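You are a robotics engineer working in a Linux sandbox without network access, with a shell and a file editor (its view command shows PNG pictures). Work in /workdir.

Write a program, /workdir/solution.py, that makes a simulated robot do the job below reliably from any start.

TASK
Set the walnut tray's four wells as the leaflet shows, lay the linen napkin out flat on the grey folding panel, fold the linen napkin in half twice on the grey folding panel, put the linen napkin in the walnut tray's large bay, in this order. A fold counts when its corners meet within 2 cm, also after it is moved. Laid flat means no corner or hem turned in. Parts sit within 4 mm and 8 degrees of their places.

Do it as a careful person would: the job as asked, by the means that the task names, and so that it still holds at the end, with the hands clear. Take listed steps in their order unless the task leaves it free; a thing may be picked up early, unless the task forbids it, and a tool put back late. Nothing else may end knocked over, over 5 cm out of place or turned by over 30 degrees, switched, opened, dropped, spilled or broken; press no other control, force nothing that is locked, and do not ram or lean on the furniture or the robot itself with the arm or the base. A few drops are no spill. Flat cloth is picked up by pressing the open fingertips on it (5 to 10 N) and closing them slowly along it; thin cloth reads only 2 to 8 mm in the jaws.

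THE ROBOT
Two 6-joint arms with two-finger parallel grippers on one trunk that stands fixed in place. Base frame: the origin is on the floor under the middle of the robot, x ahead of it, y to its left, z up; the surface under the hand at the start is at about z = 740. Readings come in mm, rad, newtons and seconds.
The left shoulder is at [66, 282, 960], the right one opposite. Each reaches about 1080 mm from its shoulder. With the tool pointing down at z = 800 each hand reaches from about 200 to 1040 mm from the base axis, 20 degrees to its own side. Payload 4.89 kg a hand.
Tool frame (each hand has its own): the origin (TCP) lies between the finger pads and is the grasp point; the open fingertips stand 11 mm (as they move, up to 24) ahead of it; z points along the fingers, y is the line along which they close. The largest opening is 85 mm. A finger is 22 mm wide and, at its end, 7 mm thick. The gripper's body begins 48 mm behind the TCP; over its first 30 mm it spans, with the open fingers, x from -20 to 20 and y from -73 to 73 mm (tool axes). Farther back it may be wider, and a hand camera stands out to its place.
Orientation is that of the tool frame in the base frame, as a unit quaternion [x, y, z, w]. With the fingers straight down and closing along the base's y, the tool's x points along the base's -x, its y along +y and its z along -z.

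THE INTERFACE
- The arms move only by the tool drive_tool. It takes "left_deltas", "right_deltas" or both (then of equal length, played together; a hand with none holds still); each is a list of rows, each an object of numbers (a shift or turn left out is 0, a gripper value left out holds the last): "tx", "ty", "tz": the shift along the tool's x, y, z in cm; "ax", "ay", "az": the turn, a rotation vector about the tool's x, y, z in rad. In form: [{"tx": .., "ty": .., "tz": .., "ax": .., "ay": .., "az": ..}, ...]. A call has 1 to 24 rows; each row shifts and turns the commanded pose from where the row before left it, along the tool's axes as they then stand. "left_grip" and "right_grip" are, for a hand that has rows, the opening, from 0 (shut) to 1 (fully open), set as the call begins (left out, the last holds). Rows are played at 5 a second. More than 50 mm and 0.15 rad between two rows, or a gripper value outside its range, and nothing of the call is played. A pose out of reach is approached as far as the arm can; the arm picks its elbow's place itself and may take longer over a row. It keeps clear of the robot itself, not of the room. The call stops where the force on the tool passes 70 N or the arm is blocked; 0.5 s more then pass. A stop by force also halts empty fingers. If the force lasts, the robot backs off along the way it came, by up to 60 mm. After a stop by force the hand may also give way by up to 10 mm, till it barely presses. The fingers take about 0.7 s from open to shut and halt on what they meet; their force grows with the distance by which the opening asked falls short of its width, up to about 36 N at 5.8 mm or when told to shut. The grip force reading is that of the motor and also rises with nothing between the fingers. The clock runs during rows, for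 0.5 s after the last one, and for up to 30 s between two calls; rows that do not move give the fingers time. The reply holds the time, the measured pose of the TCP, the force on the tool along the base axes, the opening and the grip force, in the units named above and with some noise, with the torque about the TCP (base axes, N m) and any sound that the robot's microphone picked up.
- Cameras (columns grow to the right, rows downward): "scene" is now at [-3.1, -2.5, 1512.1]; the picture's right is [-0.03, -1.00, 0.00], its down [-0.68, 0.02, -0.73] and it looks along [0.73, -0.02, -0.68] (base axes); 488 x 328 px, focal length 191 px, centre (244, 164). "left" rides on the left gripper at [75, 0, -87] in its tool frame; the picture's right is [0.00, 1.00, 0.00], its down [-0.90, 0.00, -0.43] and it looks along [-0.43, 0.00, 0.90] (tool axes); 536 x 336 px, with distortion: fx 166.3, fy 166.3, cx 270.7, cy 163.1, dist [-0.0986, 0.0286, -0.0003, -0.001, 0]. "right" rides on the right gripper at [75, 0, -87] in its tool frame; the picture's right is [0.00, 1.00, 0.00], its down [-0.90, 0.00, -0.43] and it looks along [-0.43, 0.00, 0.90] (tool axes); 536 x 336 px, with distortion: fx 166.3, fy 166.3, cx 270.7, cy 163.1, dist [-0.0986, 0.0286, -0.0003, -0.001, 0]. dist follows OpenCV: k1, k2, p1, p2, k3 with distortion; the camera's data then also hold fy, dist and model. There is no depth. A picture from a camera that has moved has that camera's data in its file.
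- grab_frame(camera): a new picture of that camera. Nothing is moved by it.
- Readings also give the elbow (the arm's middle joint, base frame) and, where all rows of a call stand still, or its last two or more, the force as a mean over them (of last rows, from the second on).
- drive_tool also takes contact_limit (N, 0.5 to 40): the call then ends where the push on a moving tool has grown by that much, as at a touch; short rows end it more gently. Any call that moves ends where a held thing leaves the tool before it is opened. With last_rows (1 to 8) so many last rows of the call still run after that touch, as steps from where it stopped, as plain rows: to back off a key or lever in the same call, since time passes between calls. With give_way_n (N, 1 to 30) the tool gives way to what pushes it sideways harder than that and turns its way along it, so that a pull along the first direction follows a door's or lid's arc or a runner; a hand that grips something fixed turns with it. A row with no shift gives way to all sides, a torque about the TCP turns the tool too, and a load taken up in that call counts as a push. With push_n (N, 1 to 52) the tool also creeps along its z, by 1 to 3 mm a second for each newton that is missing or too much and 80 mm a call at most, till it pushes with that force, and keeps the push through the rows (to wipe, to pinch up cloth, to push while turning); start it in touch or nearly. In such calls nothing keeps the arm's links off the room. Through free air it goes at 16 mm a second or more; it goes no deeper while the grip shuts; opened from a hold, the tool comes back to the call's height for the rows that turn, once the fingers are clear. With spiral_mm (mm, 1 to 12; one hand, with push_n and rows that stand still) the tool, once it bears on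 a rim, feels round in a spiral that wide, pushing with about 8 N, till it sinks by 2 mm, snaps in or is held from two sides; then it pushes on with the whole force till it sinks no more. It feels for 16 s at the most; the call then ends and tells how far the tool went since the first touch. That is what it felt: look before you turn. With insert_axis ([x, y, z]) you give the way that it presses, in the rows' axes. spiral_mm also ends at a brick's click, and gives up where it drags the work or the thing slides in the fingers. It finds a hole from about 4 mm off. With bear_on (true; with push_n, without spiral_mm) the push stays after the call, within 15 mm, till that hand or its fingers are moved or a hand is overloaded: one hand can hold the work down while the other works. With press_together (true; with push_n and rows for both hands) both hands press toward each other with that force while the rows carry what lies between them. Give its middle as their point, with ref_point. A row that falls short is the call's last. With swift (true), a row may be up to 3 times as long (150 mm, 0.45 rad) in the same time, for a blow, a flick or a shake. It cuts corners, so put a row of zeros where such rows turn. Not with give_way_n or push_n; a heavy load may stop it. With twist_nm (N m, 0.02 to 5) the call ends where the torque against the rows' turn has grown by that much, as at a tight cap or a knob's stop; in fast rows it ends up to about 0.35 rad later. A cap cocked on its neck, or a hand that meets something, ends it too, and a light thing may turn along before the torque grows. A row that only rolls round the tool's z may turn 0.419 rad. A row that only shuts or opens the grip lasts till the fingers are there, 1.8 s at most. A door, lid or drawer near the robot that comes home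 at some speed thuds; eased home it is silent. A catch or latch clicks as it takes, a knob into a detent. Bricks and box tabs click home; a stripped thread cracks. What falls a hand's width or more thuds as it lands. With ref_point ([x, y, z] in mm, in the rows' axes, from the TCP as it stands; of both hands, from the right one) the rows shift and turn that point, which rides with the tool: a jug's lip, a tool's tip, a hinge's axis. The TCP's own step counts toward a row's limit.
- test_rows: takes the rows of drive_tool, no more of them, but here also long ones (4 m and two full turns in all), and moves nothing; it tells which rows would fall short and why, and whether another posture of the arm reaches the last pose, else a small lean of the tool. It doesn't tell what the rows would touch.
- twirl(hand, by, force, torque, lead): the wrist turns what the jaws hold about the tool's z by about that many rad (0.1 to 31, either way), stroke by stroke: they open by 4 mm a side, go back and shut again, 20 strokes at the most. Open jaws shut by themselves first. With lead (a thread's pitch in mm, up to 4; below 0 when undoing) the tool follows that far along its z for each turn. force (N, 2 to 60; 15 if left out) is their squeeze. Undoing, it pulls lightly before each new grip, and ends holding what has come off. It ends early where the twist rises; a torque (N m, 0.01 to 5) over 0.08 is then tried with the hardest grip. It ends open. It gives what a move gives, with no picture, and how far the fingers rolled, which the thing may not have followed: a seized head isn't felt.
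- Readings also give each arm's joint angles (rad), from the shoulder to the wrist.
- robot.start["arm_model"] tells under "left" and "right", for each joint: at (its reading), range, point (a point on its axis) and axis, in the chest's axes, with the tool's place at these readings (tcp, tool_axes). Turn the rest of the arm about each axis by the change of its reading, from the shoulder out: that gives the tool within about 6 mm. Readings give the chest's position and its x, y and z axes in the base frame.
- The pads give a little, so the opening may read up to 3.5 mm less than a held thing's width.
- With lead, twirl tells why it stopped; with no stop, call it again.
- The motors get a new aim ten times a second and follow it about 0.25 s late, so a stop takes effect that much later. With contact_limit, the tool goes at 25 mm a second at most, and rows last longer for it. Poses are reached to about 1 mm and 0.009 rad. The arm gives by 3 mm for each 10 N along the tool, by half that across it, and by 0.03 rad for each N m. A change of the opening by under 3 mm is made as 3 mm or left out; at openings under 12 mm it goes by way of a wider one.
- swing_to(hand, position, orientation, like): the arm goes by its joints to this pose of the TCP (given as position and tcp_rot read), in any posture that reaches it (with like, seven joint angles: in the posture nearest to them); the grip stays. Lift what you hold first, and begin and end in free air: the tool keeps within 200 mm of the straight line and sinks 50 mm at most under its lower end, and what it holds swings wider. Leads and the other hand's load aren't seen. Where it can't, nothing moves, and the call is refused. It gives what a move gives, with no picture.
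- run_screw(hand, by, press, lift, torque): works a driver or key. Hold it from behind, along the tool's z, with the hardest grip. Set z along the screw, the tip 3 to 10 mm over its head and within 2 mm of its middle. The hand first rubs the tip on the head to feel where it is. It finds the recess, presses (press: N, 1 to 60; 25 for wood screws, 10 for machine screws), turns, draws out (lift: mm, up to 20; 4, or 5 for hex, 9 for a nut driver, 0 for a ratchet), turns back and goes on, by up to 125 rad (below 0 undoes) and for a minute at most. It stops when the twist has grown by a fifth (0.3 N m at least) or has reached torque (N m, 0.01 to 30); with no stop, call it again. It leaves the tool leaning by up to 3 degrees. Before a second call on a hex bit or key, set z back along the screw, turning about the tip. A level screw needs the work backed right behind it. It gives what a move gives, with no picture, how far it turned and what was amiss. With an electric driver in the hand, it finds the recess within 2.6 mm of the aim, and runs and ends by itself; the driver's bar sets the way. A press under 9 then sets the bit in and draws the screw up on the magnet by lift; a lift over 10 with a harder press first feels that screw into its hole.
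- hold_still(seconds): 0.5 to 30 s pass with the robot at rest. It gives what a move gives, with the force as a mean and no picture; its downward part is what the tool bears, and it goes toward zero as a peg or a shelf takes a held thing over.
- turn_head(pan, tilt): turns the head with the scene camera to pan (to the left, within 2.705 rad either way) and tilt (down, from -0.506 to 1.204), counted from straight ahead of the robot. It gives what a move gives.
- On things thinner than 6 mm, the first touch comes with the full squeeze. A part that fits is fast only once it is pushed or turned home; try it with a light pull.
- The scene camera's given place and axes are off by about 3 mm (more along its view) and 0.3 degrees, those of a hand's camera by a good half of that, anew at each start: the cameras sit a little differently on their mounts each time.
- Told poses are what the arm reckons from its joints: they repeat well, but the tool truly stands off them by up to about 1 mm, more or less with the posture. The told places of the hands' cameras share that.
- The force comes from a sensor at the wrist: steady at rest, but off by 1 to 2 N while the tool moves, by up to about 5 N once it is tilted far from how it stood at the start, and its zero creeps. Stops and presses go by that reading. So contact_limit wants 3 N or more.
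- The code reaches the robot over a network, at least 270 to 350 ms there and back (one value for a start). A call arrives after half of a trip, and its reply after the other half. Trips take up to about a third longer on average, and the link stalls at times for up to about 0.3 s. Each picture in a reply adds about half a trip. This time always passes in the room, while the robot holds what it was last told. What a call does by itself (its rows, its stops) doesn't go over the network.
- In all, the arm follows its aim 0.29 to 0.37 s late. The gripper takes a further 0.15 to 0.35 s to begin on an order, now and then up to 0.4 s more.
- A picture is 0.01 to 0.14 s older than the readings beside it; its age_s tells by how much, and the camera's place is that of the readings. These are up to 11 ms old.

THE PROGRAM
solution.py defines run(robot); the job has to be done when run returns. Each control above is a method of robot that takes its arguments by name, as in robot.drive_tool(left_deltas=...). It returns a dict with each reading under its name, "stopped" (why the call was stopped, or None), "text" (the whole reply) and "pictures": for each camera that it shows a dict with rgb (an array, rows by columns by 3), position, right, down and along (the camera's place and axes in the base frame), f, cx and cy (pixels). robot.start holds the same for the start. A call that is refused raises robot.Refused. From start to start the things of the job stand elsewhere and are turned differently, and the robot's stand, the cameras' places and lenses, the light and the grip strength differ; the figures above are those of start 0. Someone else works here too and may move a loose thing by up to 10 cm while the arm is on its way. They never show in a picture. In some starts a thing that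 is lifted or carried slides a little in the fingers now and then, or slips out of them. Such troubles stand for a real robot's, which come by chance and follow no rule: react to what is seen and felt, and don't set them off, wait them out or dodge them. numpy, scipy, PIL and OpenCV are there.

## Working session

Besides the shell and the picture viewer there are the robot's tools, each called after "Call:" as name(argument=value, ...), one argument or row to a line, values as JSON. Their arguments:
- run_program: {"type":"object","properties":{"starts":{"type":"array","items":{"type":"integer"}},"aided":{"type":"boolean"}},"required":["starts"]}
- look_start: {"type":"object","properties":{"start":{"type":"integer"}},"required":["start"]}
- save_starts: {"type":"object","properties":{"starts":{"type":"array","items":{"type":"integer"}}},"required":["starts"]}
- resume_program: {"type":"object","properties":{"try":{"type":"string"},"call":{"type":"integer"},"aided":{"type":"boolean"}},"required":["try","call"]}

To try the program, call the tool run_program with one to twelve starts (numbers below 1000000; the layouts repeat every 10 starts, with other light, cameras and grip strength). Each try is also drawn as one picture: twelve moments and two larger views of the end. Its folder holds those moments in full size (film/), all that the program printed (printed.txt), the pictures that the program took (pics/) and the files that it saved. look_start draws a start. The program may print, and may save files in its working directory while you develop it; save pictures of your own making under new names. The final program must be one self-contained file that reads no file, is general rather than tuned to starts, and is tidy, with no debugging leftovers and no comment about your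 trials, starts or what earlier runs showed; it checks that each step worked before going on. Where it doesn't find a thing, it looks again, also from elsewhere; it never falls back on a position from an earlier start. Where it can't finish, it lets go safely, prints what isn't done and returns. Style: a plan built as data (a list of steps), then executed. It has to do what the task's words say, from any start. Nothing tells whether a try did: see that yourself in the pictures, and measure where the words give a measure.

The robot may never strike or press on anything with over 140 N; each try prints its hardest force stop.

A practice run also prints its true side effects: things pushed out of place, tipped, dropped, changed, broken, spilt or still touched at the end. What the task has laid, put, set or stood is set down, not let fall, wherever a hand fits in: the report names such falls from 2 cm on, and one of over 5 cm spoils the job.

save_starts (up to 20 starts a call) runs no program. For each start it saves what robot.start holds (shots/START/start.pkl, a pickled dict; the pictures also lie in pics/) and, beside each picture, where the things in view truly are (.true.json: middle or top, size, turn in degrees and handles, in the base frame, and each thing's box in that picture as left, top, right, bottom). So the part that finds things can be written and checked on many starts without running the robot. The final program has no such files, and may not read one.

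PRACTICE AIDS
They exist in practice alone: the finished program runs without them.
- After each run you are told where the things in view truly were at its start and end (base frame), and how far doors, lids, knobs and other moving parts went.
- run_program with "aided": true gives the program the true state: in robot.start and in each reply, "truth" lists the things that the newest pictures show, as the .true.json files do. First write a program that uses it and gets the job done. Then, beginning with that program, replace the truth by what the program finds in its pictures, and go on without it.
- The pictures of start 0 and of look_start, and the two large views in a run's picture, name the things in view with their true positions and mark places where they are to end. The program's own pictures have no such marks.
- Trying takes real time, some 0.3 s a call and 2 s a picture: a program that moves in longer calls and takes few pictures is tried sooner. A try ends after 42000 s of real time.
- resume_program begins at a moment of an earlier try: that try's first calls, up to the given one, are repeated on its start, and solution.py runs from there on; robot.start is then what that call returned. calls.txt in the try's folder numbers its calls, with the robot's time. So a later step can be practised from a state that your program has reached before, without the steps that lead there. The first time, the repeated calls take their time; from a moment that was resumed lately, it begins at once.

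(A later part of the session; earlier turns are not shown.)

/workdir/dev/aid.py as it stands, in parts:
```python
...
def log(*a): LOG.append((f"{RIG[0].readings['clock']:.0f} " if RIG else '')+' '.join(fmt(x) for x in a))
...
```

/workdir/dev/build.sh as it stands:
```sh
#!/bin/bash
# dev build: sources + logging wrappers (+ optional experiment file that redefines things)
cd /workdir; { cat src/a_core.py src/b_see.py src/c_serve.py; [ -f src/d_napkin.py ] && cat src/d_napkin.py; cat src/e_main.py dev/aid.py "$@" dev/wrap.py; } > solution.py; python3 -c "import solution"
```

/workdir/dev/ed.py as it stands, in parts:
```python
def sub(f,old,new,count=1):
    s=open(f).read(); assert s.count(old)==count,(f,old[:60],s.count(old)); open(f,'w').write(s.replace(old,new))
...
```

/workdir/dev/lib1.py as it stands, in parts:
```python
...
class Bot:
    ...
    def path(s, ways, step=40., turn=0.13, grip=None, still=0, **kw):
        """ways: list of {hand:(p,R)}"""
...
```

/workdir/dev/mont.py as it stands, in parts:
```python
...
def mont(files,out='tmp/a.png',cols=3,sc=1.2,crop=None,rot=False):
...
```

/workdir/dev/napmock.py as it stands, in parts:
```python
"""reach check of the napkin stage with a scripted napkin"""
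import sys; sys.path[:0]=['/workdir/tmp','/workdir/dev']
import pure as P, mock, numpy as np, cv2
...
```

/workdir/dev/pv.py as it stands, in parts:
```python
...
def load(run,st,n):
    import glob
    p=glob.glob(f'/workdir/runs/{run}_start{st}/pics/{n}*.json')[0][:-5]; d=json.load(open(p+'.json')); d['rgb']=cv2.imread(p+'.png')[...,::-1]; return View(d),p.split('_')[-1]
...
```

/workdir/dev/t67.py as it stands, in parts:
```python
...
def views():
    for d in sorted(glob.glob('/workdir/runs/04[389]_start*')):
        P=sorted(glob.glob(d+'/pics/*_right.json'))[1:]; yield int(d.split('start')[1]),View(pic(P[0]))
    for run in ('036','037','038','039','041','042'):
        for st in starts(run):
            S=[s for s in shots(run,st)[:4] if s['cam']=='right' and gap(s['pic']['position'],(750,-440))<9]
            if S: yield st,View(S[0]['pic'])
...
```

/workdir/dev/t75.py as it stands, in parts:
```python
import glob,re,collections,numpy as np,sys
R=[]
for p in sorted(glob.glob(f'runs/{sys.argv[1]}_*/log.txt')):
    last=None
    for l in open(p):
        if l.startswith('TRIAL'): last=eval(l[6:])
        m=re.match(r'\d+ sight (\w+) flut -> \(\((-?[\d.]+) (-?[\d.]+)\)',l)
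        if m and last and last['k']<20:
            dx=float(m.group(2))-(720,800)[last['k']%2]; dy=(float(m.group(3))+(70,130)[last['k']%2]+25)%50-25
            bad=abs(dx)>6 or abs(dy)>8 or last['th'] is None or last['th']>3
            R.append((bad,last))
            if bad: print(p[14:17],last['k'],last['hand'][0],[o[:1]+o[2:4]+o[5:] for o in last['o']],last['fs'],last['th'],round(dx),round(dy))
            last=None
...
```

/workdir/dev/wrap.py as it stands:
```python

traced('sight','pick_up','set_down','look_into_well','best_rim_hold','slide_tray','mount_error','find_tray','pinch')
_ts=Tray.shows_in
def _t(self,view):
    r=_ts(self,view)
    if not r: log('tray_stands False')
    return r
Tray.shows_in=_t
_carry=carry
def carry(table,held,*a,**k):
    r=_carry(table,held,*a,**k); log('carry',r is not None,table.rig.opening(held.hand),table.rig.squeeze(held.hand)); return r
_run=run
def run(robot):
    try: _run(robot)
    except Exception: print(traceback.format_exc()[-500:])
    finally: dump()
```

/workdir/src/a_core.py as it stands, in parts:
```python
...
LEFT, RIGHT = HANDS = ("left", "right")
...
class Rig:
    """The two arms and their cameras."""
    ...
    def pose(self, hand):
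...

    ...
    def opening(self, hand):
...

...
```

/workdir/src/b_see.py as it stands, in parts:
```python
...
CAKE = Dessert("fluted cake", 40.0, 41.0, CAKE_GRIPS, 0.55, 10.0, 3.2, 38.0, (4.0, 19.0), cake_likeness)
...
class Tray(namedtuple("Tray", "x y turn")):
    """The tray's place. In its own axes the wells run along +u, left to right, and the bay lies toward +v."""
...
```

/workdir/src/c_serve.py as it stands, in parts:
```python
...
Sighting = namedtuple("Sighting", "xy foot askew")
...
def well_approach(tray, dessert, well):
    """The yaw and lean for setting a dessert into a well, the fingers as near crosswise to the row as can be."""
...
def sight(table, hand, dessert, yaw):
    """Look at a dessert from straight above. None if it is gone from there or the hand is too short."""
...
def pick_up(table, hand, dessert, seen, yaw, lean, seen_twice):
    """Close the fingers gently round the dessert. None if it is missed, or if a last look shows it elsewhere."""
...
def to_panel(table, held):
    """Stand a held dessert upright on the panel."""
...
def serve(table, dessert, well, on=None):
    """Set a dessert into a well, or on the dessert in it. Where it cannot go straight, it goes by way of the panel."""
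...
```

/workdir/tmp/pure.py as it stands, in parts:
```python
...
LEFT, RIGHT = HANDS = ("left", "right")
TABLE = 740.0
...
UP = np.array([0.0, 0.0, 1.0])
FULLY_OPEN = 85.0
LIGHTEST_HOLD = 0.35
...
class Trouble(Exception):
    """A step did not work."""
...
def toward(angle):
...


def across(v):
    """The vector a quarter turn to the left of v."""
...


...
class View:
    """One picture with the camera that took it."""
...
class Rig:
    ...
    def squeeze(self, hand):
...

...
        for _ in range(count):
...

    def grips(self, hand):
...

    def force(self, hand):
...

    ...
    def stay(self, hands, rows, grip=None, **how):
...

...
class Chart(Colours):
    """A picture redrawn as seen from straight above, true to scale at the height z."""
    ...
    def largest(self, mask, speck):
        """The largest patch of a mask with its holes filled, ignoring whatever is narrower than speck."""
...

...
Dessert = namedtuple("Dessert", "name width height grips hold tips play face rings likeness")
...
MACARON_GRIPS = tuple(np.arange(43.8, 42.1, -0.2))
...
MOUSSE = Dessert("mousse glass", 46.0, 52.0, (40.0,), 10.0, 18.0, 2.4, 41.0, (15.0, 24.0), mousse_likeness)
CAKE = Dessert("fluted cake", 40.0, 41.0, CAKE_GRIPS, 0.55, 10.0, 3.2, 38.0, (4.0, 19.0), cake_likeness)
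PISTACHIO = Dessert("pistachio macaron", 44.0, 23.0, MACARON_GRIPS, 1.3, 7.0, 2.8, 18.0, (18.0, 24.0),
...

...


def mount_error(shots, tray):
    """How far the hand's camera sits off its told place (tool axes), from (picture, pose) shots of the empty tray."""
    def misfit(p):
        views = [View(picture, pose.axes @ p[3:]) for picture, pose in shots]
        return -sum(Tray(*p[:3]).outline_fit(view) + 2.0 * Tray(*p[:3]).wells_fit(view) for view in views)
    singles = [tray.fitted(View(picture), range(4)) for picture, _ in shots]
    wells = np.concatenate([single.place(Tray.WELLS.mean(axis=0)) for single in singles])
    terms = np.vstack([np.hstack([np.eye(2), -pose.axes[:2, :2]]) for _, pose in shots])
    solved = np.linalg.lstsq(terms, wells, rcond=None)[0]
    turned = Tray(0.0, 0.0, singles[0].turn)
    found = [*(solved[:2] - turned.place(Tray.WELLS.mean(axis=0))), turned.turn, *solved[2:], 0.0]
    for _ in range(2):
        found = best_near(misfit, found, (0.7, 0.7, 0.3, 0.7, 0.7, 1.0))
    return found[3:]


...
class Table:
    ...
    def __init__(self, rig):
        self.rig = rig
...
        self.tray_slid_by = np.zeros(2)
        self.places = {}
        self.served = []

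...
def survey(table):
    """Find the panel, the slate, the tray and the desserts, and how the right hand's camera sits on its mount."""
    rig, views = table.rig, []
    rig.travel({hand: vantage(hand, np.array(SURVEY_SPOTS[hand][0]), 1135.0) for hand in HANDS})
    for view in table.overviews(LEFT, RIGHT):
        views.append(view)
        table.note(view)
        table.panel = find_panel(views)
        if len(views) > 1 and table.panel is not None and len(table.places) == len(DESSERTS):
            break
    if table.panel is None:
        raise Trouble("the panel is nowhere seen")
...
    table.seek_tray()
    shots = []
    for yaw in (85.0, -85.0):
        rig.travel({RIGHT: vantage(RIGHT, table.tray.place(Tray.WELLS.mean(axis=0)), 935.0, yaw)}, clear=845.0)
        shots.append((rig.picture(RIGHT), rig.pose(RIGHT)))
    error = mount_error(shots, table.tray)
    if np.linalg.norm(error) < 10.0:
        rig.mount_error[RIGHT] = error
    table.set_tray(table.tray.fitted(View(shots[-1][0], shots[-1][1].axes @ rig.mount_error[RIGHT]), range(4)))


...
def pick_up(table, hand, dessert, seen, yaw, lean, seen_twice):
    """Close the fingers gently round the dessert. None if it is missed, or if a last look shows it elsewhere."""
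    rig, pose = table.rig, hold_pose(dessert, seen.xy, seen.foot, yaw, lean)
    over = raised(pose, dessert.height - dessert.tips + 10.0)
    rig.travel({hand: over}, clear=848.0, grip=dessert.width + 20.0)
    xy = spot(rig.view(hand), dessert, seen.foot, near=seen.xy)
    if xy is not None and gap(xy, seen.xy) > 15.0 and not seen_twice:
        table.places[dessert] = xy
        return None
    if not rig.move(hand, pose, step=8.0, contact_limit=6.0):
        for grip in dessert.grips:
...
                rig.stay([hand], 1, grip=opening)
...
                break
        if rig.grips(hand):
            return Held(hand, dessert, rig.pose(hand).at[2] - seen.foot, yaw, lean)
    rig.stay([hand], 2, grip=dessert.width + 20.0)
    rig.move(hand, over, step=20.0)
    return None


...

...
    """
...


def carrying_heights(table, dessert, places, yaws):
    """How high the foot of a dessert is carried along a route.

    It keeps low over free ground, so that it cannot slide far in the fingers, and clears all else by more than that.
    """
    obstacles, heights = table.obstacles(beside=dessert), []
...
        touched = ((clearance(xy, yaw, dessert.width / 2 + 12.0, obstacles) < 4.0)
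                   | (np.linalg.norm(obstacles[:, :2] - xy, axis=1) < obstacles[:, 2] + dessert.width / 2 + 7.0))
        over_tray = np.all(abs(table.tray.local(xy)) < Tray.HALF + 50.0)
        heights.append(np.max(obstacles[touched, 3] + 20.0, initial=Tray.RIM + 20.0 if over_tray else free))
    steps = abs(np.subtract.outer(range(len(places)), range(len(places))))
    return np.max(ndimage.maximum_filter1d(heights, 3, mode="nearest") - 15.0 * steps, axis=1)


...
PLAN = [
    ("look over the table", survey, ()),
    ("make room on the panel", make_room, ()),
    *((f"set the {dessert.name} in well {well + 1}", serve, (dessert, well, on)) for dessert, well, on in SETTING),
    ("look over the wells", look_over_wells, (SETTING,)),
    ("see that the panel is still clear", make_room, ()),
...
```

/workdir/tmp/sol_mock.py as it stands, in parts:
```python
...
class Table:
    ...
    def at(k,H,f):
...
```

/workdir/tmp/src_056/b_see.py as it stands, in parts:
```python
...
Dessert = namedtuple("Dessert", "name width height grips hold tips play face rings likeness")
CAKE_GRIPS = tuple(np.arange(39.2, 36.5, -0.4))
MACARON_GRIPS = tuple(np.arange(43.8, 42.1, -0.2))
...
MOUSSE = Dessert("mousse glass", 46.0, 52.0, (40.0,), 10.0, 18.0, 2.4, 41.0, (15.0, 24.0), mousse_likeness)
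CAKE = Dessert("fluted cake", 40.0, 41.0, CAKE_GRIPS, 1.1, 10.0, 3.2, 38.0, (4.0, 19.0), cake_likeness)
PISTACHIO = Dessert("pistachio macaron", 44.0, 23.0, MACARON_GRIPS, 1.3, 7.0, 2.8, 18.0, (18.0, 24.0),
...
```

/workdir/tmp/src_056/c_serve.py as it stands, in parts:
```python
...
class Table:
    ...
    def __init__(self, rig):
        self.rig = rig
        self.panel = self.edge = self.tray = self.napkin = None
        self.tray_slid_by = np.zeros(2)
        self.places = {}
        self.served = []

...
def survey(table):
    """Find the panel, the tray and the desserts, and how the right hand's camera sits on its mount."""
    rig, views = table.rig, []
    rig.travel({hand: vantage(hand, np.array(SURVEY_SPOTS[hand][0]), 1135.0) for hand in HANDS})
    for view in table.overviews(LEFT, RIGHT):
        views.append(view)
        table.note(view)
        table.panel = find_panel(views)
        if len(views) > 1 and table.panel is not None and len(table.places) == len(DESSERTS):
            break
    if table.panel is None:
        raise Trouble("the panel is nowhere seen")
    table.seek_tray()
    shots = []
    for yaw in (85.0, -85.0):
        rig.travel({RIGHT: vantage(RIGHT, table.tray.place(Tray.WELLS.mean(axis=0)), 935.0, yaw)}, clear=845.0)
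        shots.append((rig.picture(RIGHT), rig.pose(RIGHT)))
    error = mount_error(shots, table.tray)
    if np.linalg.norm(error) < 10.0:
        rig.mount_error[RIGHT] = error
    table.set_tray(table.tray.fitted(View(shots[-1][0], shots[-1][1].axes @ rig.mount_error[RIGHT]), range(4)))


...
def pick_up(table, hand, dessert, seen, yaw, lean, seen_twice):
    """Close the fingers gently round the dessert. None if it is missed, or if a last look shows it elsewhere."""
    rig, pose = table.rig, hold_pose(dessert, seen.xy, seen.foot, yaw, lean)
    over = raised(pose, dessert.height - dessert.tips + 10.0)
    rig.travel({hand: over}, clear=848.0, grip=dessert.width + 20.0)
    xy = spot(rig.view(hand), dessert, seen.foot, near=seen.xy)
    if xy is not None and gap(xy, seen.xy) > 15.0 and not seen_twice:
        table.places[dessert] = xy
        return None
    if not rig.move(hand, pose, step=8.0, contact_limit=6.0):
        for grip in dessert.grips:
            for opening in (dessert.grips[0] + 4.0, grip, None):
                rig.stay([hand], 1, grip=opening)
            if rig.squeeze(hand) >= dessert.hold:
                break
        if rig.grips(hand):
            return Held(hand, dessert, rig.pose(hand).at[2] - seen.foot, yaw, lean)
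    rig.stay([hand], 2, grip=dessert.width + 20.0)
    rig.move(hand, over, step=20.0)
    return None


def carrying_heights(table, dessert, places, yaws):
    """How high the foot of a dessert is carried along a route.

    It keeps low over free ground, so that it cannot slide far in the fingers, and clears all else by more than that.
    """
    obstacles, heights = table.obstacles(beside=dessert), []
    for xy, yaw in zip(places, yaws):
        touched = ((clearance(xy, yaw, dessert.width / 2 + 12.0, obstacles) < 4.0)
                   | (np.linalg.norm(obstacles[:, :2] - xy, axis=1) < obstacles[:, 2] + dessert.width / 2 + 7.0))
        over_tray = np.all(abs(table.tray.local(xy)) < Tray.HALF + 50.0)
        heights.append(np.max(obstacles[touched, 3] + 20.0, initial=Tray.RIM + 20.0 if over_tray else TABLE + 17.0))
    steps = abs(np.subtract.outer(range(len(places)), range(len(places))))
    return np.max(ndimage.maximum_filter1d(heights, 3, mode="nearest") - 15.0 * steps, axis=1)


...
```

```bash
cd /workdir
cat dev/ed.py; grep -n "squeeze\|grips(" src/*.py dev/mock.py dev/napmock.py dev/wrap.py | cut -c1-150; python3 - <<'E'
import sys; sys.path.insert(0,'/workdir/dev')
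from ed import *
sub(A,'''    def grips(self, hand):
        return self.squeeze(hand) > LIGHTEST_HOLD
''','''    def squeezes(self, hand, count):
        """Fresh readings of the grip force. A light one flutters, so that a single reading tells little."""
        for _ in range(count):
            self.stay([hand], 1)
            yield self.squeeze(hand)

    def grips(self, hand):
        return any(force > LIGHTEST_HOLD for force in self.squeezes(hand, 4))
''')
sub(B,'CAKE_GRIPS = tuple(np.arange(39.2, 36.5, -0.4))','CAKE_GRIPS = 39.2, 39.2, 39.2, 39.0, 39.0, 38.8, 38.8, 38.6, 38.4, 38.2')
sub(B,'CAKE_GRIPS, 1.1,','CAKE_GRIPS, 0.55,')
sub(C,'''            for opening in (dessert.grips[0] + 4.0, grip, None):
                rig.stay([hand], 1, grip=opening)
            if rig.squeeze(hand) >= dessert.hold:
''','''            for opening in (dessert.grips[0] + 4.0, grip):
                rig.stay([hand], 1, grip=opening)
            if sum(rig.squeezes(hand, 3)) / 3 >= dessert.hold:
''')
sub(B,'''def mount_error(shots, tray):''','''def find_slate(view, panel):
    """The outline of the slate, which lies to the left of the panel, or None."""
    (near, _), (_, left) = panel
    chart = Chart(view, (near - 25.0, left + 4.0), (near + 290.0, left + 340.0), SLATE, 3.0)
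    slate = chart.largest(chart.seen & ~chart.table & ~chart.linen, 75.0)
    return cv2.convexHull(chart.xy[slate].astype(np.float32)) if slate.any() else None


def mount_error(shots, tray):''')
sub(A,'TABLE = 740.0\n','TABLE = 740.0\nSLATE = TABLE + 5.0\n')
sub(C,'self.panel = self.edge = self.tray = self.napkin = None','self.panel = self.slate = self.edge = self.tray = self.napkin = None')
sub(C,'''        raise Trouble("the panel is nowhere seen")
''','''        raise Trouble("the panel is nowhere seen")
    table.slate = find_slate(views[0], table.panel)
''')
sub(C,'"""Find the panel, the tray and the desserts,','"""Find the panel, the slate, the tray and the desserts,')
sub(C,'''def carrying_heights(table, dessert, places, yaws):''','''def free_heights(slate, dessert, places):
    """How high the foot of a dessert is carried over free ground.

    On the way onto the slate it keeps rising, so that one that has sunk in the fingers does not push the slate along.
    """
    if slate is None:
        return np.full(len(places), TABLE + 17.0)
    onto = [cv2.pointPolygonTest(slate, tuple(map(float, xy)), True) + dessert.width / 2 for xy in places]
    heights = np.interp(onto, (-24.0, 24.0), (TABLE + 9.0, SLATE + 16.0))
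    return np.where(np.arange(len(places)) < np.argmax(heights), heights, np.maximum(heights, TABLE + 17.0))


def carrying_heights(table, dessert, places, yaws):''')
sub(C,'''    for xy, yaw in zip(places, yaws):
        touched''','''    for xy, yaw, free in zip(places, yaws, free_heights(table.slate, dessert, places)):
        touched''')
sub(C,'if over_tray else TABLE + 17.0))','if over_tray else free))')
E
bash dev/pure.sh; cat > dev/t76.py <<'E'
import sys,glob,json; sys.path[:0]=['/workdir/tmp','/workdir/dev']
from pure import *; from mont import mont
SL={4:(716,220,-95),5:(717,121,-89),6:(723,110,-89),7:(716,140,-94),8:(730,272,-90),9:(728,264,-92),0:(730,215,-90),1:(718,116,-94),2:(717,128,-89),3:(715,230,-90)}
PY={0:-100,1:-200,2:-200,3:-100,4:-100,5:-200,6:-200,7:-200,8:-50,9:-50}
out=[];ims=[]
for d in sorted(glob.glob('/workdir/runs/0*_start7*')):
    if d.split('/')[-1][:3] not in('043','048','049','050','057'): continue
    p=glob.glob(d+'/pics/003_left.json')
    if not p: continue
    j=json.load(open(p[0])); j['rgb']=cv2.imread(p[0][:-4]+'png')[...,::-1]; k=int(d[-1])
    panel=(np.array([620.,PY[k]-210]),np.array([1040.,PY[k]+210])); s=find_slate(View(j),panel)
    x,y,a=SL[k]; u=toward(a); v=across(u)
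    pts=[np.array([x,y])+p*u+q*v for p,q in((-100,-70),(-100,0),(-100,70),(0,95),(0,-95))]
    e=[99]*5 if s is None else [round(cv2.pointPolygonTest(s,tuple(map(float,p)),True)) for p in pts]
    out.append(e)
    if max(map(abs,e))>7: print(d[-12:],e); ims.append(cv2.imread(p[0][:-4]+'png')[:220,130:400])
print(len(out),np.percentile(out,[5,50,95],axis=0))
if ims: mont(ims[:8],'/workdir/tmp/a.png',4,1.2)
E
python3 dev/t76.py
```

```text
def sub(f,old,new,count=1):
    s=open(f).read(); assert s.count(old)==count,(f,old[:60],s.count(old)); open(f,'w').write(s.replace(old,new))
def between(f,a,b,new):
    s=open(f).read(); i=s.index(a); j=s.index(b,i) if b else len(s); open(f,'w').write(s[:i]+new+s[j:])
A,B,C,D,M=['/workdir/src/'+n+'.py' for n in('a_core','b_see','c_serve','d_napkin','e_main')]
src/a_core.py:182:    def squeeze(self, hand):
src/a_core.py:185:    def grips(self, hand):
src/a_core.py:186:        return self.squeeze(hand) > LIGHTEST_HOLD
src/c_serve.py:262:            if rig.squeeze(hand) >= dessert.hold:
src/c_serve.py:264:        if rig.grips(hand):
src/c_serve.py:304:    stop = rig.move(hand, *min(routes, key=lambda route: route[:2])[2], step=32.0, holds=lambda: rig.grips(hand))
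src/c_serve.py:319:    deepest = -6.0 if rig.squeeze(hand) > 10.0 else 0.3
src/c_serve.py:321:        if rig.move(hand, raised(pose, height), step=step, contact_limit=3.5, holds=lambda: rig.grips(hand)):
dev/wrap.py:11:    r=_carry(table,held,*a,**k); log('carry',r is not None,table.rig.opening(held.hand),table.rig.squeeze(held.hand)); return r
043_start713 [-7, -6, -9, -5, 3]
043_start719 [-7, -5, -5, -9, 2]
048_start729 [-7, -5, -4, -9, 2]
048_start730 [-5, -3, -5, -8, 1]
049_start733 [-3, -3, -3, -8, 1]
049_start743 [-7, -6, -9, -5, 1]
050_start744 [-8, -2, -1, -4, 3]
050_start748 [-8, -7, -7, -8, 1]
057_start774 [-8, -2, 0, -4, 2]
057_start780 [-2, 0, -4, -8, 1]
057_start784 [-8, -2, 0, -5, 2]
54 [[-8.   -5.35 -7.   -8.   -5.  ]
 [-3.   -2.   -3.   -5.    1.  ]
 [ 0.    2.    2.   -1.    4.35]]
```

```bash
cd /workdir && cat > dev/w7.py <<'E'

_sq=Rig.squeezes
def _s(self,hand,count):
    o=[self.opening(hand),self.squeeze(hand)]; v=[]
    for f in _sq(self,hand,count):
        v.append(f)
        if count==3 and len(v)==3: log('      try',o,self.opening(hand),v)
        yield f
Rig.squeezes=_s
_mv=Rig.move
def _m(self,hand,*poses,**how):
    if how.get('step')==32.0: LOG.append('      z '+' '.join(f'{p.at[2]-self.pose(hand).at[2]:.0f}' for p in poses))
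    return _mv(self,hand,*poses,**how)
Rig.move=_m
def again(table):
    for k in range(6):
        table.served.remove(CAKE); yaw,lean=well_approach(table.tray,CAKE,2)
        seen=sight(table,RIGHT,CAKE,yaw) if lean==0 else None
        seen=Sighting(table.places[CAKE],Tray.FLOOR,False)
        held=pick_up(table,RIGHT,CAKE,seen,yaw,lean,True)
        if held: to_panel(table,held)
        serve(table,CAKE,2); log('CAKEZ',TRUTH['fluted cake']['centre'][2])
PLAN[:]=PLAN[:7]+[('again',again,())]+PLAN[7:8]
E
bash dev/build.sh dev/w7.py; python3 dev/mock.py 2>&1 | tail -5; python3 dev/names.py | tail
```

```text
5 calls 50 t 86
6 calls 36 t 72
7 calls 36 t 75
8 calls 50 t 86
9 calls 57 t 106
unused ['run'] ['run']
table missing set()
rig missing set()
long []
```

Call:
run_program(
  starts=[784,774,781,785,760,769,647,659,697,701,703,695],
  aided=true,
)

```text
start 784: the program ran to its end; ended at 897 s after 583 calls; force stops 0; side effects: none; picture: runs/062_start784/film.png
truly, at the start (base frame, mm): walnut tray middle [831.0, -428.0, 748.0], turned 103.0 degrees; espresso tumbler middle [789.0, 310.0, 773.0], turned 23.0 degrees; mousse glass middle [645.0, 137.0, 771.0], turned 39.0 degrees; fluted cake middle [797.0, 220.0, 765.0], turned 148.0 degrees; pistachio macaron middle [643.0, 223.0, 756.0], turned 111.0 degrees; raspberry macaron middle [724.0, 409.0, 751.0], turned 125.0 degrees; linen napkin middle [983.0, 324.0, 749.0], its own corners [[999.0, 182.0, 741.0], [868.0, 201.0, 742.0], [905.0, 474.0, 741.0], [1053.0, 450.0, 741.0]], 48% lying open; grey folding panel top [830.0, -100.0, 740.0], turned 0.0 degrees; walnut tray's large bay top [794.0, -437.0, 747.0], turned 103.0 degrees; slate platter middle [716.0, 220.0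, 742.0], turned -95.0 degrees
truly, at the end (base frame, mm): walnut tray middle [831.0, -428.0, 748.0], turned 103.0 degrees; espresso tumbler middle [967.0, -494.0, 775.0], turned 19.0 degrees; mousse glass middle [953.0, -431.0, 773.0], turned 39.0 degrees; fluted cake middle [939.0, -370.0, 767.0], turned 143.0 degrees; pistachio macaron middle [926.0, -311.0, 758.0], turned 112.0 degrees; raspberry macaron middle [926.0, -310.0, 781.0], turned 124.0 degrees; linen napkin middle [983.0, 324.0, 749.0], its own corners [[999.0, 182.0, 741.0], [868.0, 201.0, 742.0], [905.0, 474.0, 741.0], [1053.0, 450.0, 741.0]], 48% lying open; grey folding panel top [830.0, -100.0, 740.0], turned 0.0 degrees; walnut tray's large bay top [794.0, -437.0, 747.0], turned 103.0 degrees; slate platter middle [716.0, 220.0, 742.0], turned -95.0 degrees
All steps are done.

start 774: the program ran to its end; ended at 1046 s after 612 calls; force stops 0; side effects: none; picture: runs/062_start774/film.png
truly, at the start (base frame, mm): walnut tray middle [831.0, -428.0, 748.0], turned 103.0 degrees; espresso tumbler middle [789.0, 310.0, 773.0], turned 23.0 degrees; mousse glass middle [645.0, 137.0, 771.0], turned 39.0 degrees; fluted cake middle [797.0, 220.0, 765.0], turned 148.0 degrees; pistachio macaron middle [643.0, 223.0, 756.0], turned 111.0 degrees; raspberry macaron middle [724.0, 409.0, 751.0], turned 125.0 degrees; linen napkin middle [983.0, 324.0, 749.0], its own corners [[999.0, 182.0, 741.0], [868.0, 201.0, 742.0], [905.0, 474.0, 741.0], [1053.0, 450.0, 741.0]], 48% lying open; grey folding panel top [830.0, -100.0, 740.0], turned 0.0 degrees; walnut tray's large bay top [794.0, -437.0, 747.0], turned 103.0 degrees; slate platter middle [716.0, 220.0, 742.0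], turned -95.0 degrees
truly, at the end (base frame, mm): walnut tray middle [831.0, -428.0, 748.0], turned 103.0 degrees; espresso tumbler middle [967.0, -493.0, 775.0], turned 23.0 degrees; mousse glass middle [952.0, -431.0, 773.0], turned 43.0 degrees; fluted cake middle [939.0, -371.0, 767.0], turned 143.0 degrees; pistachio macaron middle [926.0, -312.0, 758.0], turned 112.0 degrees; raspberry macaron middle [926.0, -312.0, 781.0], turned 124.0 degrees; linen napkin middle [983.0, 324.0, 749.0], its own corners [[999.0, 182.0, 741.0], [868.0, 201.0, 742.0], [905.0, 474.0, 741.0], [1053.0, 450.0, 741.0]], 48% lying open; grey folding panel top [830.0, -100.0, 740.0], turned 0.0 degrees; walnut tray's large bay top [794.0, -437.0, 747.0], turned 103.0 degrees; slate platter middle [716.0, 220.0, 742.0], turned -95.0 degrees
All steps are done.

start 781: the program ran to its end; ended at 759 s after 461 calls; force stops 0; side effects: none; picture: runs/062_start781/film.png
truly, at the start (base frame, mm): walnut tray middle [846.0, -443.0, 748.0], turned -48.0 degrees; espresso tumbler middle [787.0, 299.0, 768.0], turned -165.0 degrees; mousse glass middle [602.0, 34.0, 769.0], turned 90.0 degrees; fluted cake middle [635.0, 100.0, 765.0], turned -130.0 degrees; pistachio macaron middle [720.0, 43.0, 756.0], turned -65.0 degrees; raspberry macaron middle [702.0, 174.0, 756.0], turned -157.0 degrees; linen napkin middle [991.0, 209.0, 748.0], its own corners [[961.0, 67.0, 741.0], [845.0, 124.0, 742.0], [969.0, 378.0, 741.0], [1105.0, 307.0, 741.0]], 48% lying open; grey folding panel top [830.0, -200.0, 740.0], turned 0.0 degrees; walnut tray's large bay top [874.0, -417.0, 747.0], turned -48.0 degrees; slate platter middle [718.0, 116.0, 742.0], turned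 -94.0 degrees
truly, at the end (base frame, mm): walnut tray middle [848.0, -529.0, 748.0], turned -48.0 degrees; espresso tumbler middle [698.0, -539.0, 775.0], turned -165.0 degrees; mousse glass middle [742.0, -586.0, 773.0], turned 91.0 degrees; fluted cake middle [783.0, -631.0, 767.0], turned -126.0 degrees; pistachio macaron middle [826.0, -678.0, 758.0], turned -64.0 degrees; raspberry macaron middle [826.0, -678.0, 781.0], turned -157.0 degrees; linen napkin middle [991.0, 209.0, 748.0], its own corners [[961.0, 67.0, 741.0], [845.0, 124.0, 742.0], [969.0, 378.0, 741.0], [1105.0, 307.0, 741.0]], 48% lying open; grey folding panel top [830.0, -200.0, 740.0], turned 0.0 degrees; walnut tray's large bay top [877.0, -503.0, 747.0], turned -48.0 degrees; slate platter middle [718.0, 116.0, 742.0], turned -94.0 degrees
All steps are done.

start 785: the program ran to its end; ended at 828 s after 508 calls; force stops 0; side effects: none; picture: runs/062_start785/film.png
truly, at the start (base frame, mm): walnut tray middle [811.0, -616.0, 748.0], turned 164.0 degrees; espresso tumbler middle [720.0, 334.0, 768.0], turned 173.0 degrees; mousse glass middle [609.0, -87.0, 766.0], turned 150.0 degrees; fluted cake middle [707.0, 234.0, 764.0], turned -36.0 degrees; pistachio macaron middle [858.0, 271.0, 751.0], turned -173.0 degrees; raspberry macaron middle [648.0, 72.0, 756.0], turned 34.0 degrees; linen napkin middle [978.0, 216.0, 748.0], its own corners [[1019.0, 77.0, 741.0], [892.0, 69.0, 742.0], [875.0, 354.0, 741.0], [1034.0, 354.0, 741.0]], 49% lying open; grey folding panel top [830.0, -200.0, 740.0], turned 0.0 degrees; walnut tray's large bay top [800.0, -653.0, 747.0], turned 164.0 degrees; slate platter middle [717.0, 121.0, 742.0], turned -89.0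 degrees
truly, at the end (base frame, mm): walnut tray middle [811.0, -616.0, 748.0], turned 164.0 degrees; espresso tumbler middle [932.0, -528.0, 775.0], turned 170.0 degrees; mousse glass middle [870.0, -510.0, 773.0], turned 150.0 degrees; fluted cake middle [811.0, -463.0, 771.0], turned 9.0 degrees; pistachio macaron middle [750.0, -476.0, 758.0], turned -174.0 degrees; raspberry macaron middle [752.0, -477.0, 781.0], turned 34.0 degrees; linen napkin middle [978.0, 216.0, 748.0], its own corners [[1019.0, 77.0, 741.0], [892.0, 69.0, 742.0], [875.0, 354.0, 741.0], [1034.0, 354.0, 741.0]], 49% lying open; grey folding panel top [830.0, -200.0, 740.0], turned 0.0 degrees; walnut tray's large bay top [800.0, -652.0, 747.0], turned 164.0 degrees; slate platter middle [717.0, 121.0, 742.0], turned -89.0 degrees
Stopped: the fluted cake does not sit in its place. Not done: again; look over the wells

start 760: the program ran to its end; ended at 932 s after 572 calls; force stops 0; side effects: none; picture: runs/062_start760/film.png
truly, at the start (base frame, mm): walnut tray middle [814.0, -429.0, 748.0], turned 92.0 degrees; espresso tumbler middle [742.0, 311.0, 773.0], turned -92.0 degrees; mousse glass middle [641.0, 291.0, 771.0], turned -137.0 degrees; fluted cake middle [738.0, 148.0, 765.0], turned -48.0 degrees; pistachio macaron middle [805.0, 165.0, 756.0], turned -179.0 degrees; raspberry macaron middle [764.0, 431.0, 751.0], turned -95.0 degrees; linen napkin middle [1008.0, 349.0, 749.0], its own corners [[986.0, 214.0, 741.0], [872.0, 244.0, 742.0], [1000.0, 499.0, 777.0], [1082.0, 463.0, 741.0]], 45% lying open; grey folding panel top [830.0, -100.0, 740.0], turned 0.0 degrees; walnut tray's large bay top [776.0, -431.0, 747.0], turned 92.0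 degrees; slate platter middle [730.0, 215.0, 742.0], turned -90.0 degrees
truly, at the end (base frame, mm): walnut tray middle [814.0, -429.0, 748.0], turned 92.0 degrees; espresso tumbler middle [936.0, -519.0, 775.0], turned -90.0 degrees; mousse glass middle [933.0, -455.0, 773.0], turned -143.0 degrees; fluted cake middle [931.0, -393.0, 767.0], turned -54.0 degrees; pistachio macaron middle [930.0, -333.0, 758.0], turned -177.0 degrees; raspberry macaron middle [929.0, -332.0, 781.0], turned -96.0 degrees; linen napkin middle [1008.0, 349.0, 749.0], its own corners [[986.0, 214.0, 741.0], [872.0, 244.0, 742.0], [1000.0, 499.0, 777.0], [1082.0, 463.0, 741.0]], 45% lying open; grey folding panel top [830.0, -100.0, 740.0], turned 0.0 degrees; walnut tray's large bay top [776.0, -431.0, 747.0], turned 92.0 degrees; slate platter middle [730.0, 215.0, 742.0], turned -90.0 degrees
All steps are done.

start 769: the program ran to its end; ended at 888 s after 558 calls; force stops 0; side effects: none; picture: runs/062_start769/film.png
truly, at the start (base frame, mm): walnut tray middle [842.0, -484.0, 748.0], turned 113.0 degrees; espresso tumbler middle [660.0, 376.0, 772.0], turned 55.0 degrees; mousse glass middle [790.0, 420.0, 766.0], turned -88.0 degrees; fluted cake middle [619.0, 277.0, 764.0], turned -73.0 degrees; pistachio macaron middle [748.0, 249.0, 756.0], turned -48.0 degrees; raspberry macaron middle [638.0, 191.0, 756.0], turned 59.0 degrees; linen napkin middle [1016.0, 359.0, 750.0], its own corners [[1024.0, 215.0, 741.0], [899.0, 247.0, 741.0], [954.0, 509.0, 768.0], [1092.0, 484.0, 741.0]], 43% lying open; grey folding panel top [830.0, -50.0, 740.0], turned 0.0 degrees; walnut tray's large bay top [807.0, -499.0, 747.0], turned 113.0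 degrees; slate platter middle [728.0, 264.0, 742.0], turned -92.0 degrees
truly, at the end (base frame, mm): walnut tray middle [842.0, -484.0, 748.0], turned 113.0 degrees; espresso tumbler middle [986.0, -525.0, 775.0], turned 52.0 degrees; mousse glass middle [961.0, -465.0, 773.0], turned -88.0 degrees; fluted cake middle [938.0, -408.0, 767.0], turned -81.0 degrees; pistachio macaron middle [914.0, -352.0, 758.0], turned -48.0 degrees; raspberry macaron middle [914.0, -352.0, 781.0], turned 58.0 degrees; linen napkin middle [1016.0, 359.0, 750.0], its own corners [[1024.0, 215.0, 741.0], [899.0, 247.0, 741.0], [954.0, 509.0, 768.0], [1092.0, 484.0, 741.0]], 43% lying open; grey folding panel top [830.0, -50.0, 740.0], turned 0.0 degrees; walnut tray's large bay top [807.0, -499.0, 747.0], turned 113.0 degrees; slate platter middle [728.0, 264.0, 742.0], turned -92.0 degrees
All steps are done.

start 647: the program ran to its end; ended at 924 s after 558 calls; force stops 0; side effects: none; picture: runs/062_start647/film.png
truly, at the start (base frame, mm): walnut tray middle [810.0, -435.0, 748.0], turned -41.0 degrees; espresso tumbler middle [857.0, 275.0, 768.0], turned -41.0 degrees; mousse glass middle [633.0, 32.0, 769.0], turned 148.0 degrees; fluted cake middle [757.0, 32.0, 765.0], turned 88.0 degrees; pistachio macaron middle [604.0, 108.0, 754.0], turned -10.0 degrees; raspberry macaron middle [753.0, 128.0, 756.0], turned 7.0 degrees; linen napkin middle [999.0, 136.0, 748.0], its own corners [[973.0, 1.0, 741.0], [862.0, 36.0, 742.0], [950.0, 297.0, 741.0], [1085.0, 242.0, 741.0]], 48% lying open; grey folding panel top [830.0, -200.0, 740.0], turned 0.0 degrees; walnut tray's large bay top [835.0, -406.0, 747.0], turned -41.0 degrees;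 slate platter middle [716.0, 140.0, 742.0], turned -94.0 degrees
truly, at the end (base frame, mm): walnut tray middle [816.0, -536.0, 748.0], turned -40.0 degrees; espresso tumbler middle [667.0, -565.0, 775.0], turned -41.0 degrees; mousse glass middle [717.0, -607.0, 773.0], turned 150.0 degrees; fluted cake middle [764.0, -646.0, 767.0], turned 84.0 degrees; raspberry macaron middle [812.0, -686.0, 781.0], turned 9.0 degrees; linen napkin middle [999.0, 136.0, 748.0], its own corners [[973.0, 1.0, 741.0], [862.0, 36.0, 742.0], [950.0, 297.0, 741.0], [1085.0, 242.0, 741.0]], 48% lying open; grey folding panel top [830.0, -200.0, 740.0], turned 0.0 degrees; walnut tray's large bay top [840.0, -507.0, 747.0], turned -40.0 degrees; slate platter middle [716.0, 140.0, 742.0], turned -94.0 degrees
All steps are done.

start 659: the program ran to its end; ended at 934 s after 552 calls; force stops 0; side effects: none; picture: runs/062_start659/film.png
truly, at the start (base frame, mm): walnut tray middle [842.0, -484.0, 748.0], turned 113.0 degrees; espresso tumbler middle [660.0, 376.0, 772.0], turned 55.0 degrees; mousse glass middle [790.0, 420.0, 766.0], turned -88.0 degrees; fluted cake middle [619.0, 277.0, 764.0], turned -73.0 degrees; pistachio macaron middle [748.0, 249.0, 756.0], turned -48.0 degrees; raspberry macaron middle [638.0, 191.0, 756.0], turned 59.0 degrees; linen napkin middle [1016.0, 359.0, 750.0], its own corners [[1024.0, 215.0, 741.0], [899.0, 247.0, 741.0], [954.0, 509.0, 768.0], [1092.0, 484.0, 741.0]], 43% lying open; grey folding panel top [830.0, -50.0, 740.0], turned 0.0 degrees; walnut tray's large bay top [807.0, -499.0, 747.0], turned 113.0 degrees; slate platter middle [728.0, 264.0, 742.0], turned -92.0 degrees
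truly, at the end (base frame, mm): walnut tray middle [842.0, -484.0, 748.0], turned 113.0 degrees; espresso tumbler middle [986.0, -524.0, 775.0], turned 54.0 degrees; mousse glass middle [961.0, -465.0, 773.0], turned -88.0 degrees; fluted cake middle [937.0, -408.0, 767.0], turned -79.0 degrees; pistachio macaron middle [915.0, -352.0, 758.0], turned -48.0 degrees; raspberry macaron middle [914.0, -352.0, 781.0], turned 57.0 degrees; linen napkin middle [1016.0, 359.0, 750.0], its own corners [[1024.0, 215.0, 741.0], [899.0, 247.0, 741.0], [954.0, 509.0, 768.0], [1092.0, 484.0, 741.0]], 43% lying open; grey folding panel top [830.0, -50.0, 740.0], turned 0.0 degrees; walnut tray's large bay top [807.0, -499.0, 747.0], turned 113.0 degrees; slate platter middle [728.0, 264.0, 742.0], turned -92.0 degrees
All steps are done.

start 697: the program ran to its end; ended at 879 s after 550 calls; force stops 0; side effects: none; picture: runs/062_start697/film.png
truly, at the start (base frame, mm): walnut tray middle [810.0, -435.0, 748.0], turned -41.0 degrees; espresso tumbler middle [857.0, 275.0, 768.0], turned -41.0 degrees; mousse glass middle [633.0, 32.0, 769.0], turned 148.0 degrees; fluted cake middle [757.0, 32.0, 765.0], turned 88.0 degrees; pistachio macaron middle [604.0, 108.0, 754.0], turned -10.0 degrees; raspberry macaron middle [753.0, 128.0, 756.0], turned 7.0 degrees; linen napkin middle [999.0, 136.0, 748.0], its own corners [[973.0, 1.0, 741.0], [862.0, 36.0, 742.0], [950.0, 297.0, 741.0], [1085.0, 242.0, 741.0]], 48% lying open; grey folding panel top [830.0, -200.0, 740.0], turned 0.0 degrees; walnut tray's large bay top [835.0, -406.0, 747.0], turned -41.0 degrees; slate platter middle [716.0, 140.0, 742.0], turned -94.0 degrees
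truly, at the end (base frame, mm): walnut tray middle [814.0, -533.0, 748.0], turned -40.0 degrees; espresso tumbler middle [666.0, -563.0, 775.0], turned -41.0 degrees; mousse glass middle [717.0, -605.0, 773.0], turned 150.0 degrees; fluted cake middle [763.0, -644.0, 767.0], turned 84.0 degrees; raspberry macaron middle [810.0, -683.0, 781.0], turned 9.0 degrees; linen napkin middle [999.0, 136.0, 748.0], its own corners [[973.0, 1.0, 741.0], [862.0, 36.0, 742.0], [950.0, 297.0, 741.0], [1085.0, 242.0, 741.0]], 48% lying open; grey folding panel top [830.0, -200.0, 740.0], turned 0.0 degrees; walnut tray's large bay top [839.0, -504.0, 747.0], turned -40.0 degrees; slate platter middle [716.0, 140.0, 742.0], turned -94.0 degrees
All steps are done.

start 701: the program ran to its end; ended at 112 s after 62 calls; force stops 0; side effects: none; picture: runs/062_start701/film.png
truly, at the start (base frame, mm): walnut tray middle [846.0, -443.0, 748.0], turned -48.0 degrees; espresso tumbler middle [787.0, 299.0, 768.0], turned -165.0 degrees; mousse glass middle [602.0, 34.0, 769.0], turned 90.0 degrees; fluted cake middle [635.0, 100.0, 765.0], turned -130.0 degrees; pistachio macaron middle [720.0, 43.0, 756.0], turned -65.0 degrees; raspberry macaron middle [702.0, 174.0, 756.0], turned -157.0 degrees; linen napkin middle [991.0, 209.0, 748.0], its own corners [[961.0, 67.0, 741.0], [845.0, 124.0, 742.0], [969.0, 378.0, 741.0], [1105.0, 307.0, 741.0]], 48% lying open; grey folding panel top [830.0, -200.0, 740.0], turned 0.0 degrees; walnut tray's large bay top [874.0, -417.0, 747.0], turned -48.0 degrees; slate platter middle [718.0, 116.0, 742.0], turned -94.0 degrees
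truly, at the end (base frame, mm): walnut tray middle [850.0, -530.0, 748.0], turned -47.0 degrees; espresso tumbler middle [856.0, 123.0, 766.0], turned -179.0 degrees; mousse glass middle [602.0, 34.0, 769.0], turned 90.0 degrees; fluted cake middle [635.0, 100.0, 765.0], turned -130.0 degrees; pistachio macaron middle [720.0, 43.0, 756.0], turned -65.0 degrees; raspberry macaron middle [702.0, 174.0, 756.0], turned -157.0 degrees; linen napkin middle [991.0, 209.0, 748.0], its own corners [[961.0, 67.0, 741.0], [845.0, 124.0, 740.0], [969.0, 378.0, 741.0], [1105.0, 307.0, 741.0]], 48% lying open; grey folding panel top [830.0, -200.0, 740.0], turned 0.0 degrees; walnut tray's large bay top [878.0, -504.0, 747.0], turned -47.0 degrees; slate platter middle [718.0, 116.0, 742.0], turned -94.0 degrees
Stopped: the espresso tumbler is nowhere seen standing. Not done: set the espresso tumbler in well 1; set the mousse glass in well 2; set the fluted cake in well 3; set the pistachio macaron in well 4; set the raspberry macaron in well 4; again; look over the wells

start 703: the program ran to its end; ended at 940 s after 557 calls; force stops 0; side effects: none; picture: runs/062_start703/film.png
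truly, at the start (base frame, mm): walnut tray middle [772.0, -373.0, 748.0], turned -165.0 degrees; espresso tumbler middle [630.0, 159.0, 773.0], turned -65.0 degrees; mousse glass middle [868.0, 385.0, 766.0], turned -80.0 degrees; fluted cake middle [795.0, 299.0, 765.0], turned -19.0 degrees; pistachio macaron middle [800.0, 197.0, 756.0], turned 2.0 degrees; raspberry macaron middle [770.0, 423.0, 751.0], turned -126.0 degrees; linen napkin middle [999.0, 253.0, 750.0], its own corners [[973.0, 112.0, 741.0], [855.0, 163.0, 742.0], [1002.0, 404.0, 778.0], [1095.0, 357.0, 741.0]], 44% lying open; grey folding panel top [830.0, -100.0, 740.0], turned 0.0 degrees; walnut tray's large bay top [782.0, -410.0, 747.0], turned -165.0 degrees
truly, at the end (base frame, mm): walnut tray middle [772.0, -414.0, 748.0], turned -165.0 degrees; espresso tumbler middle [831.0, -275.0, 775.0], turned -65.0 degrees; mousse glass middle [769.0, -292.0, 773.0], turned -80.0 degrees; fluted cake middle [709.0, -309.0, 767.0], turned -19.0 degrees; pistachio macaron middle [651.0, -323.0, 758.0], turned 2.0 degrees; raspberry macaron middle [652.0, -324.0, 781.0], turned -126.0 degrees; linen napkin middle [999.0, 253.0, 750.0], its own corners [[973.0, 112.0, 741.0], [855.0, 163.0, 742.0], [1002.0, 404.0, 778.0], [1095.0, 357.0, 741.0]], 44% lying open; grey folding panel top [830.0, -100.0, 740.0], turned 0.0 degrees; walnut tray's large bay top [782.0, -450.0, 747.0], turned -165.0 degrees; slate platter middle [715.0, 230.0, 742.0], turned -90.0 degrees
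All steps are done.

start 695: the program ran to its end; ended at 998 s after 593 calls; force stops 0; side effects: none; picture: runs/062_start695/film.png
truly, at the start (base frame, mm): walnut tray middle [811.0, -616.0, 748.0], turned 164.0 degrees; espresso tumbler middle [720.0, 334.0, 768.0], turned 173.0 degrees; mousse glass middle [609.0, -87.0, 766.0], turned 150.0 degrees; fluted cake middle [707.0, 234.0, 764.0], turned -36.0 degrees; pistachio macaron middle [858.0, 271.0, 751.0], turned -173.0 degrees; raspberry macaron middle [648.0, 72.0, 756.0], turned 34.0 degrees; linen napkin middle [978.0, 216.0, 748.0], its own corners [[1019.0, 77.0, 741.0], [892.0, 69.0, 742.0], [875.0, 354.0, 741.0], [1034.0, 354.0, 741.0]], 49% lying open; grey folding panel top [830.0, -200.0, 740.0], turned 0.0 degrees; walnut tray's large bay top [800.0, -653.0, 747.0], turned 164.0 degrees; slate platter middle [717.0, 121.0, 742.0], turned -89.0 degrees
truly, at the end (base frame, mm): walnut tray middle [811.0, -616.0, 748.0], turned 164.0 degrees; espresso tumbler middle [933.0, -529.0, 775.0], turned 173.0 degrees; mousse glass middle [871.0, -510.0, 773.0], turned 150.0 degrees; fluted cake middle [810.0, -494.0, 767.0], turned -55.0 degrees; pistachio macaron middle [751.0, -477.0, 758.0], turned -173.0 degrees; raspberry macaron middle [753.0, -478.0, 781.0], turned 34.0 degrees; linen napkin middle [978.0, 216.0, 748.0], its own corners [[1019.0, 77.0, 741.0], [892.0, 69.0, 742.0], [875.0, 354.0, 741.0], [1034.0, 354.0, 741.0]], 49% lying open; grey folding panel top [830.0, -200.0, 740.0], turned 0.0 degrees; walnut tray's large bay top [800.0, -653.0, 747.0], turned 164.0 degrees; slate platter middle [717.0, 121.0, 742.0], turned -89.0 degrees
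All steps are done.
```

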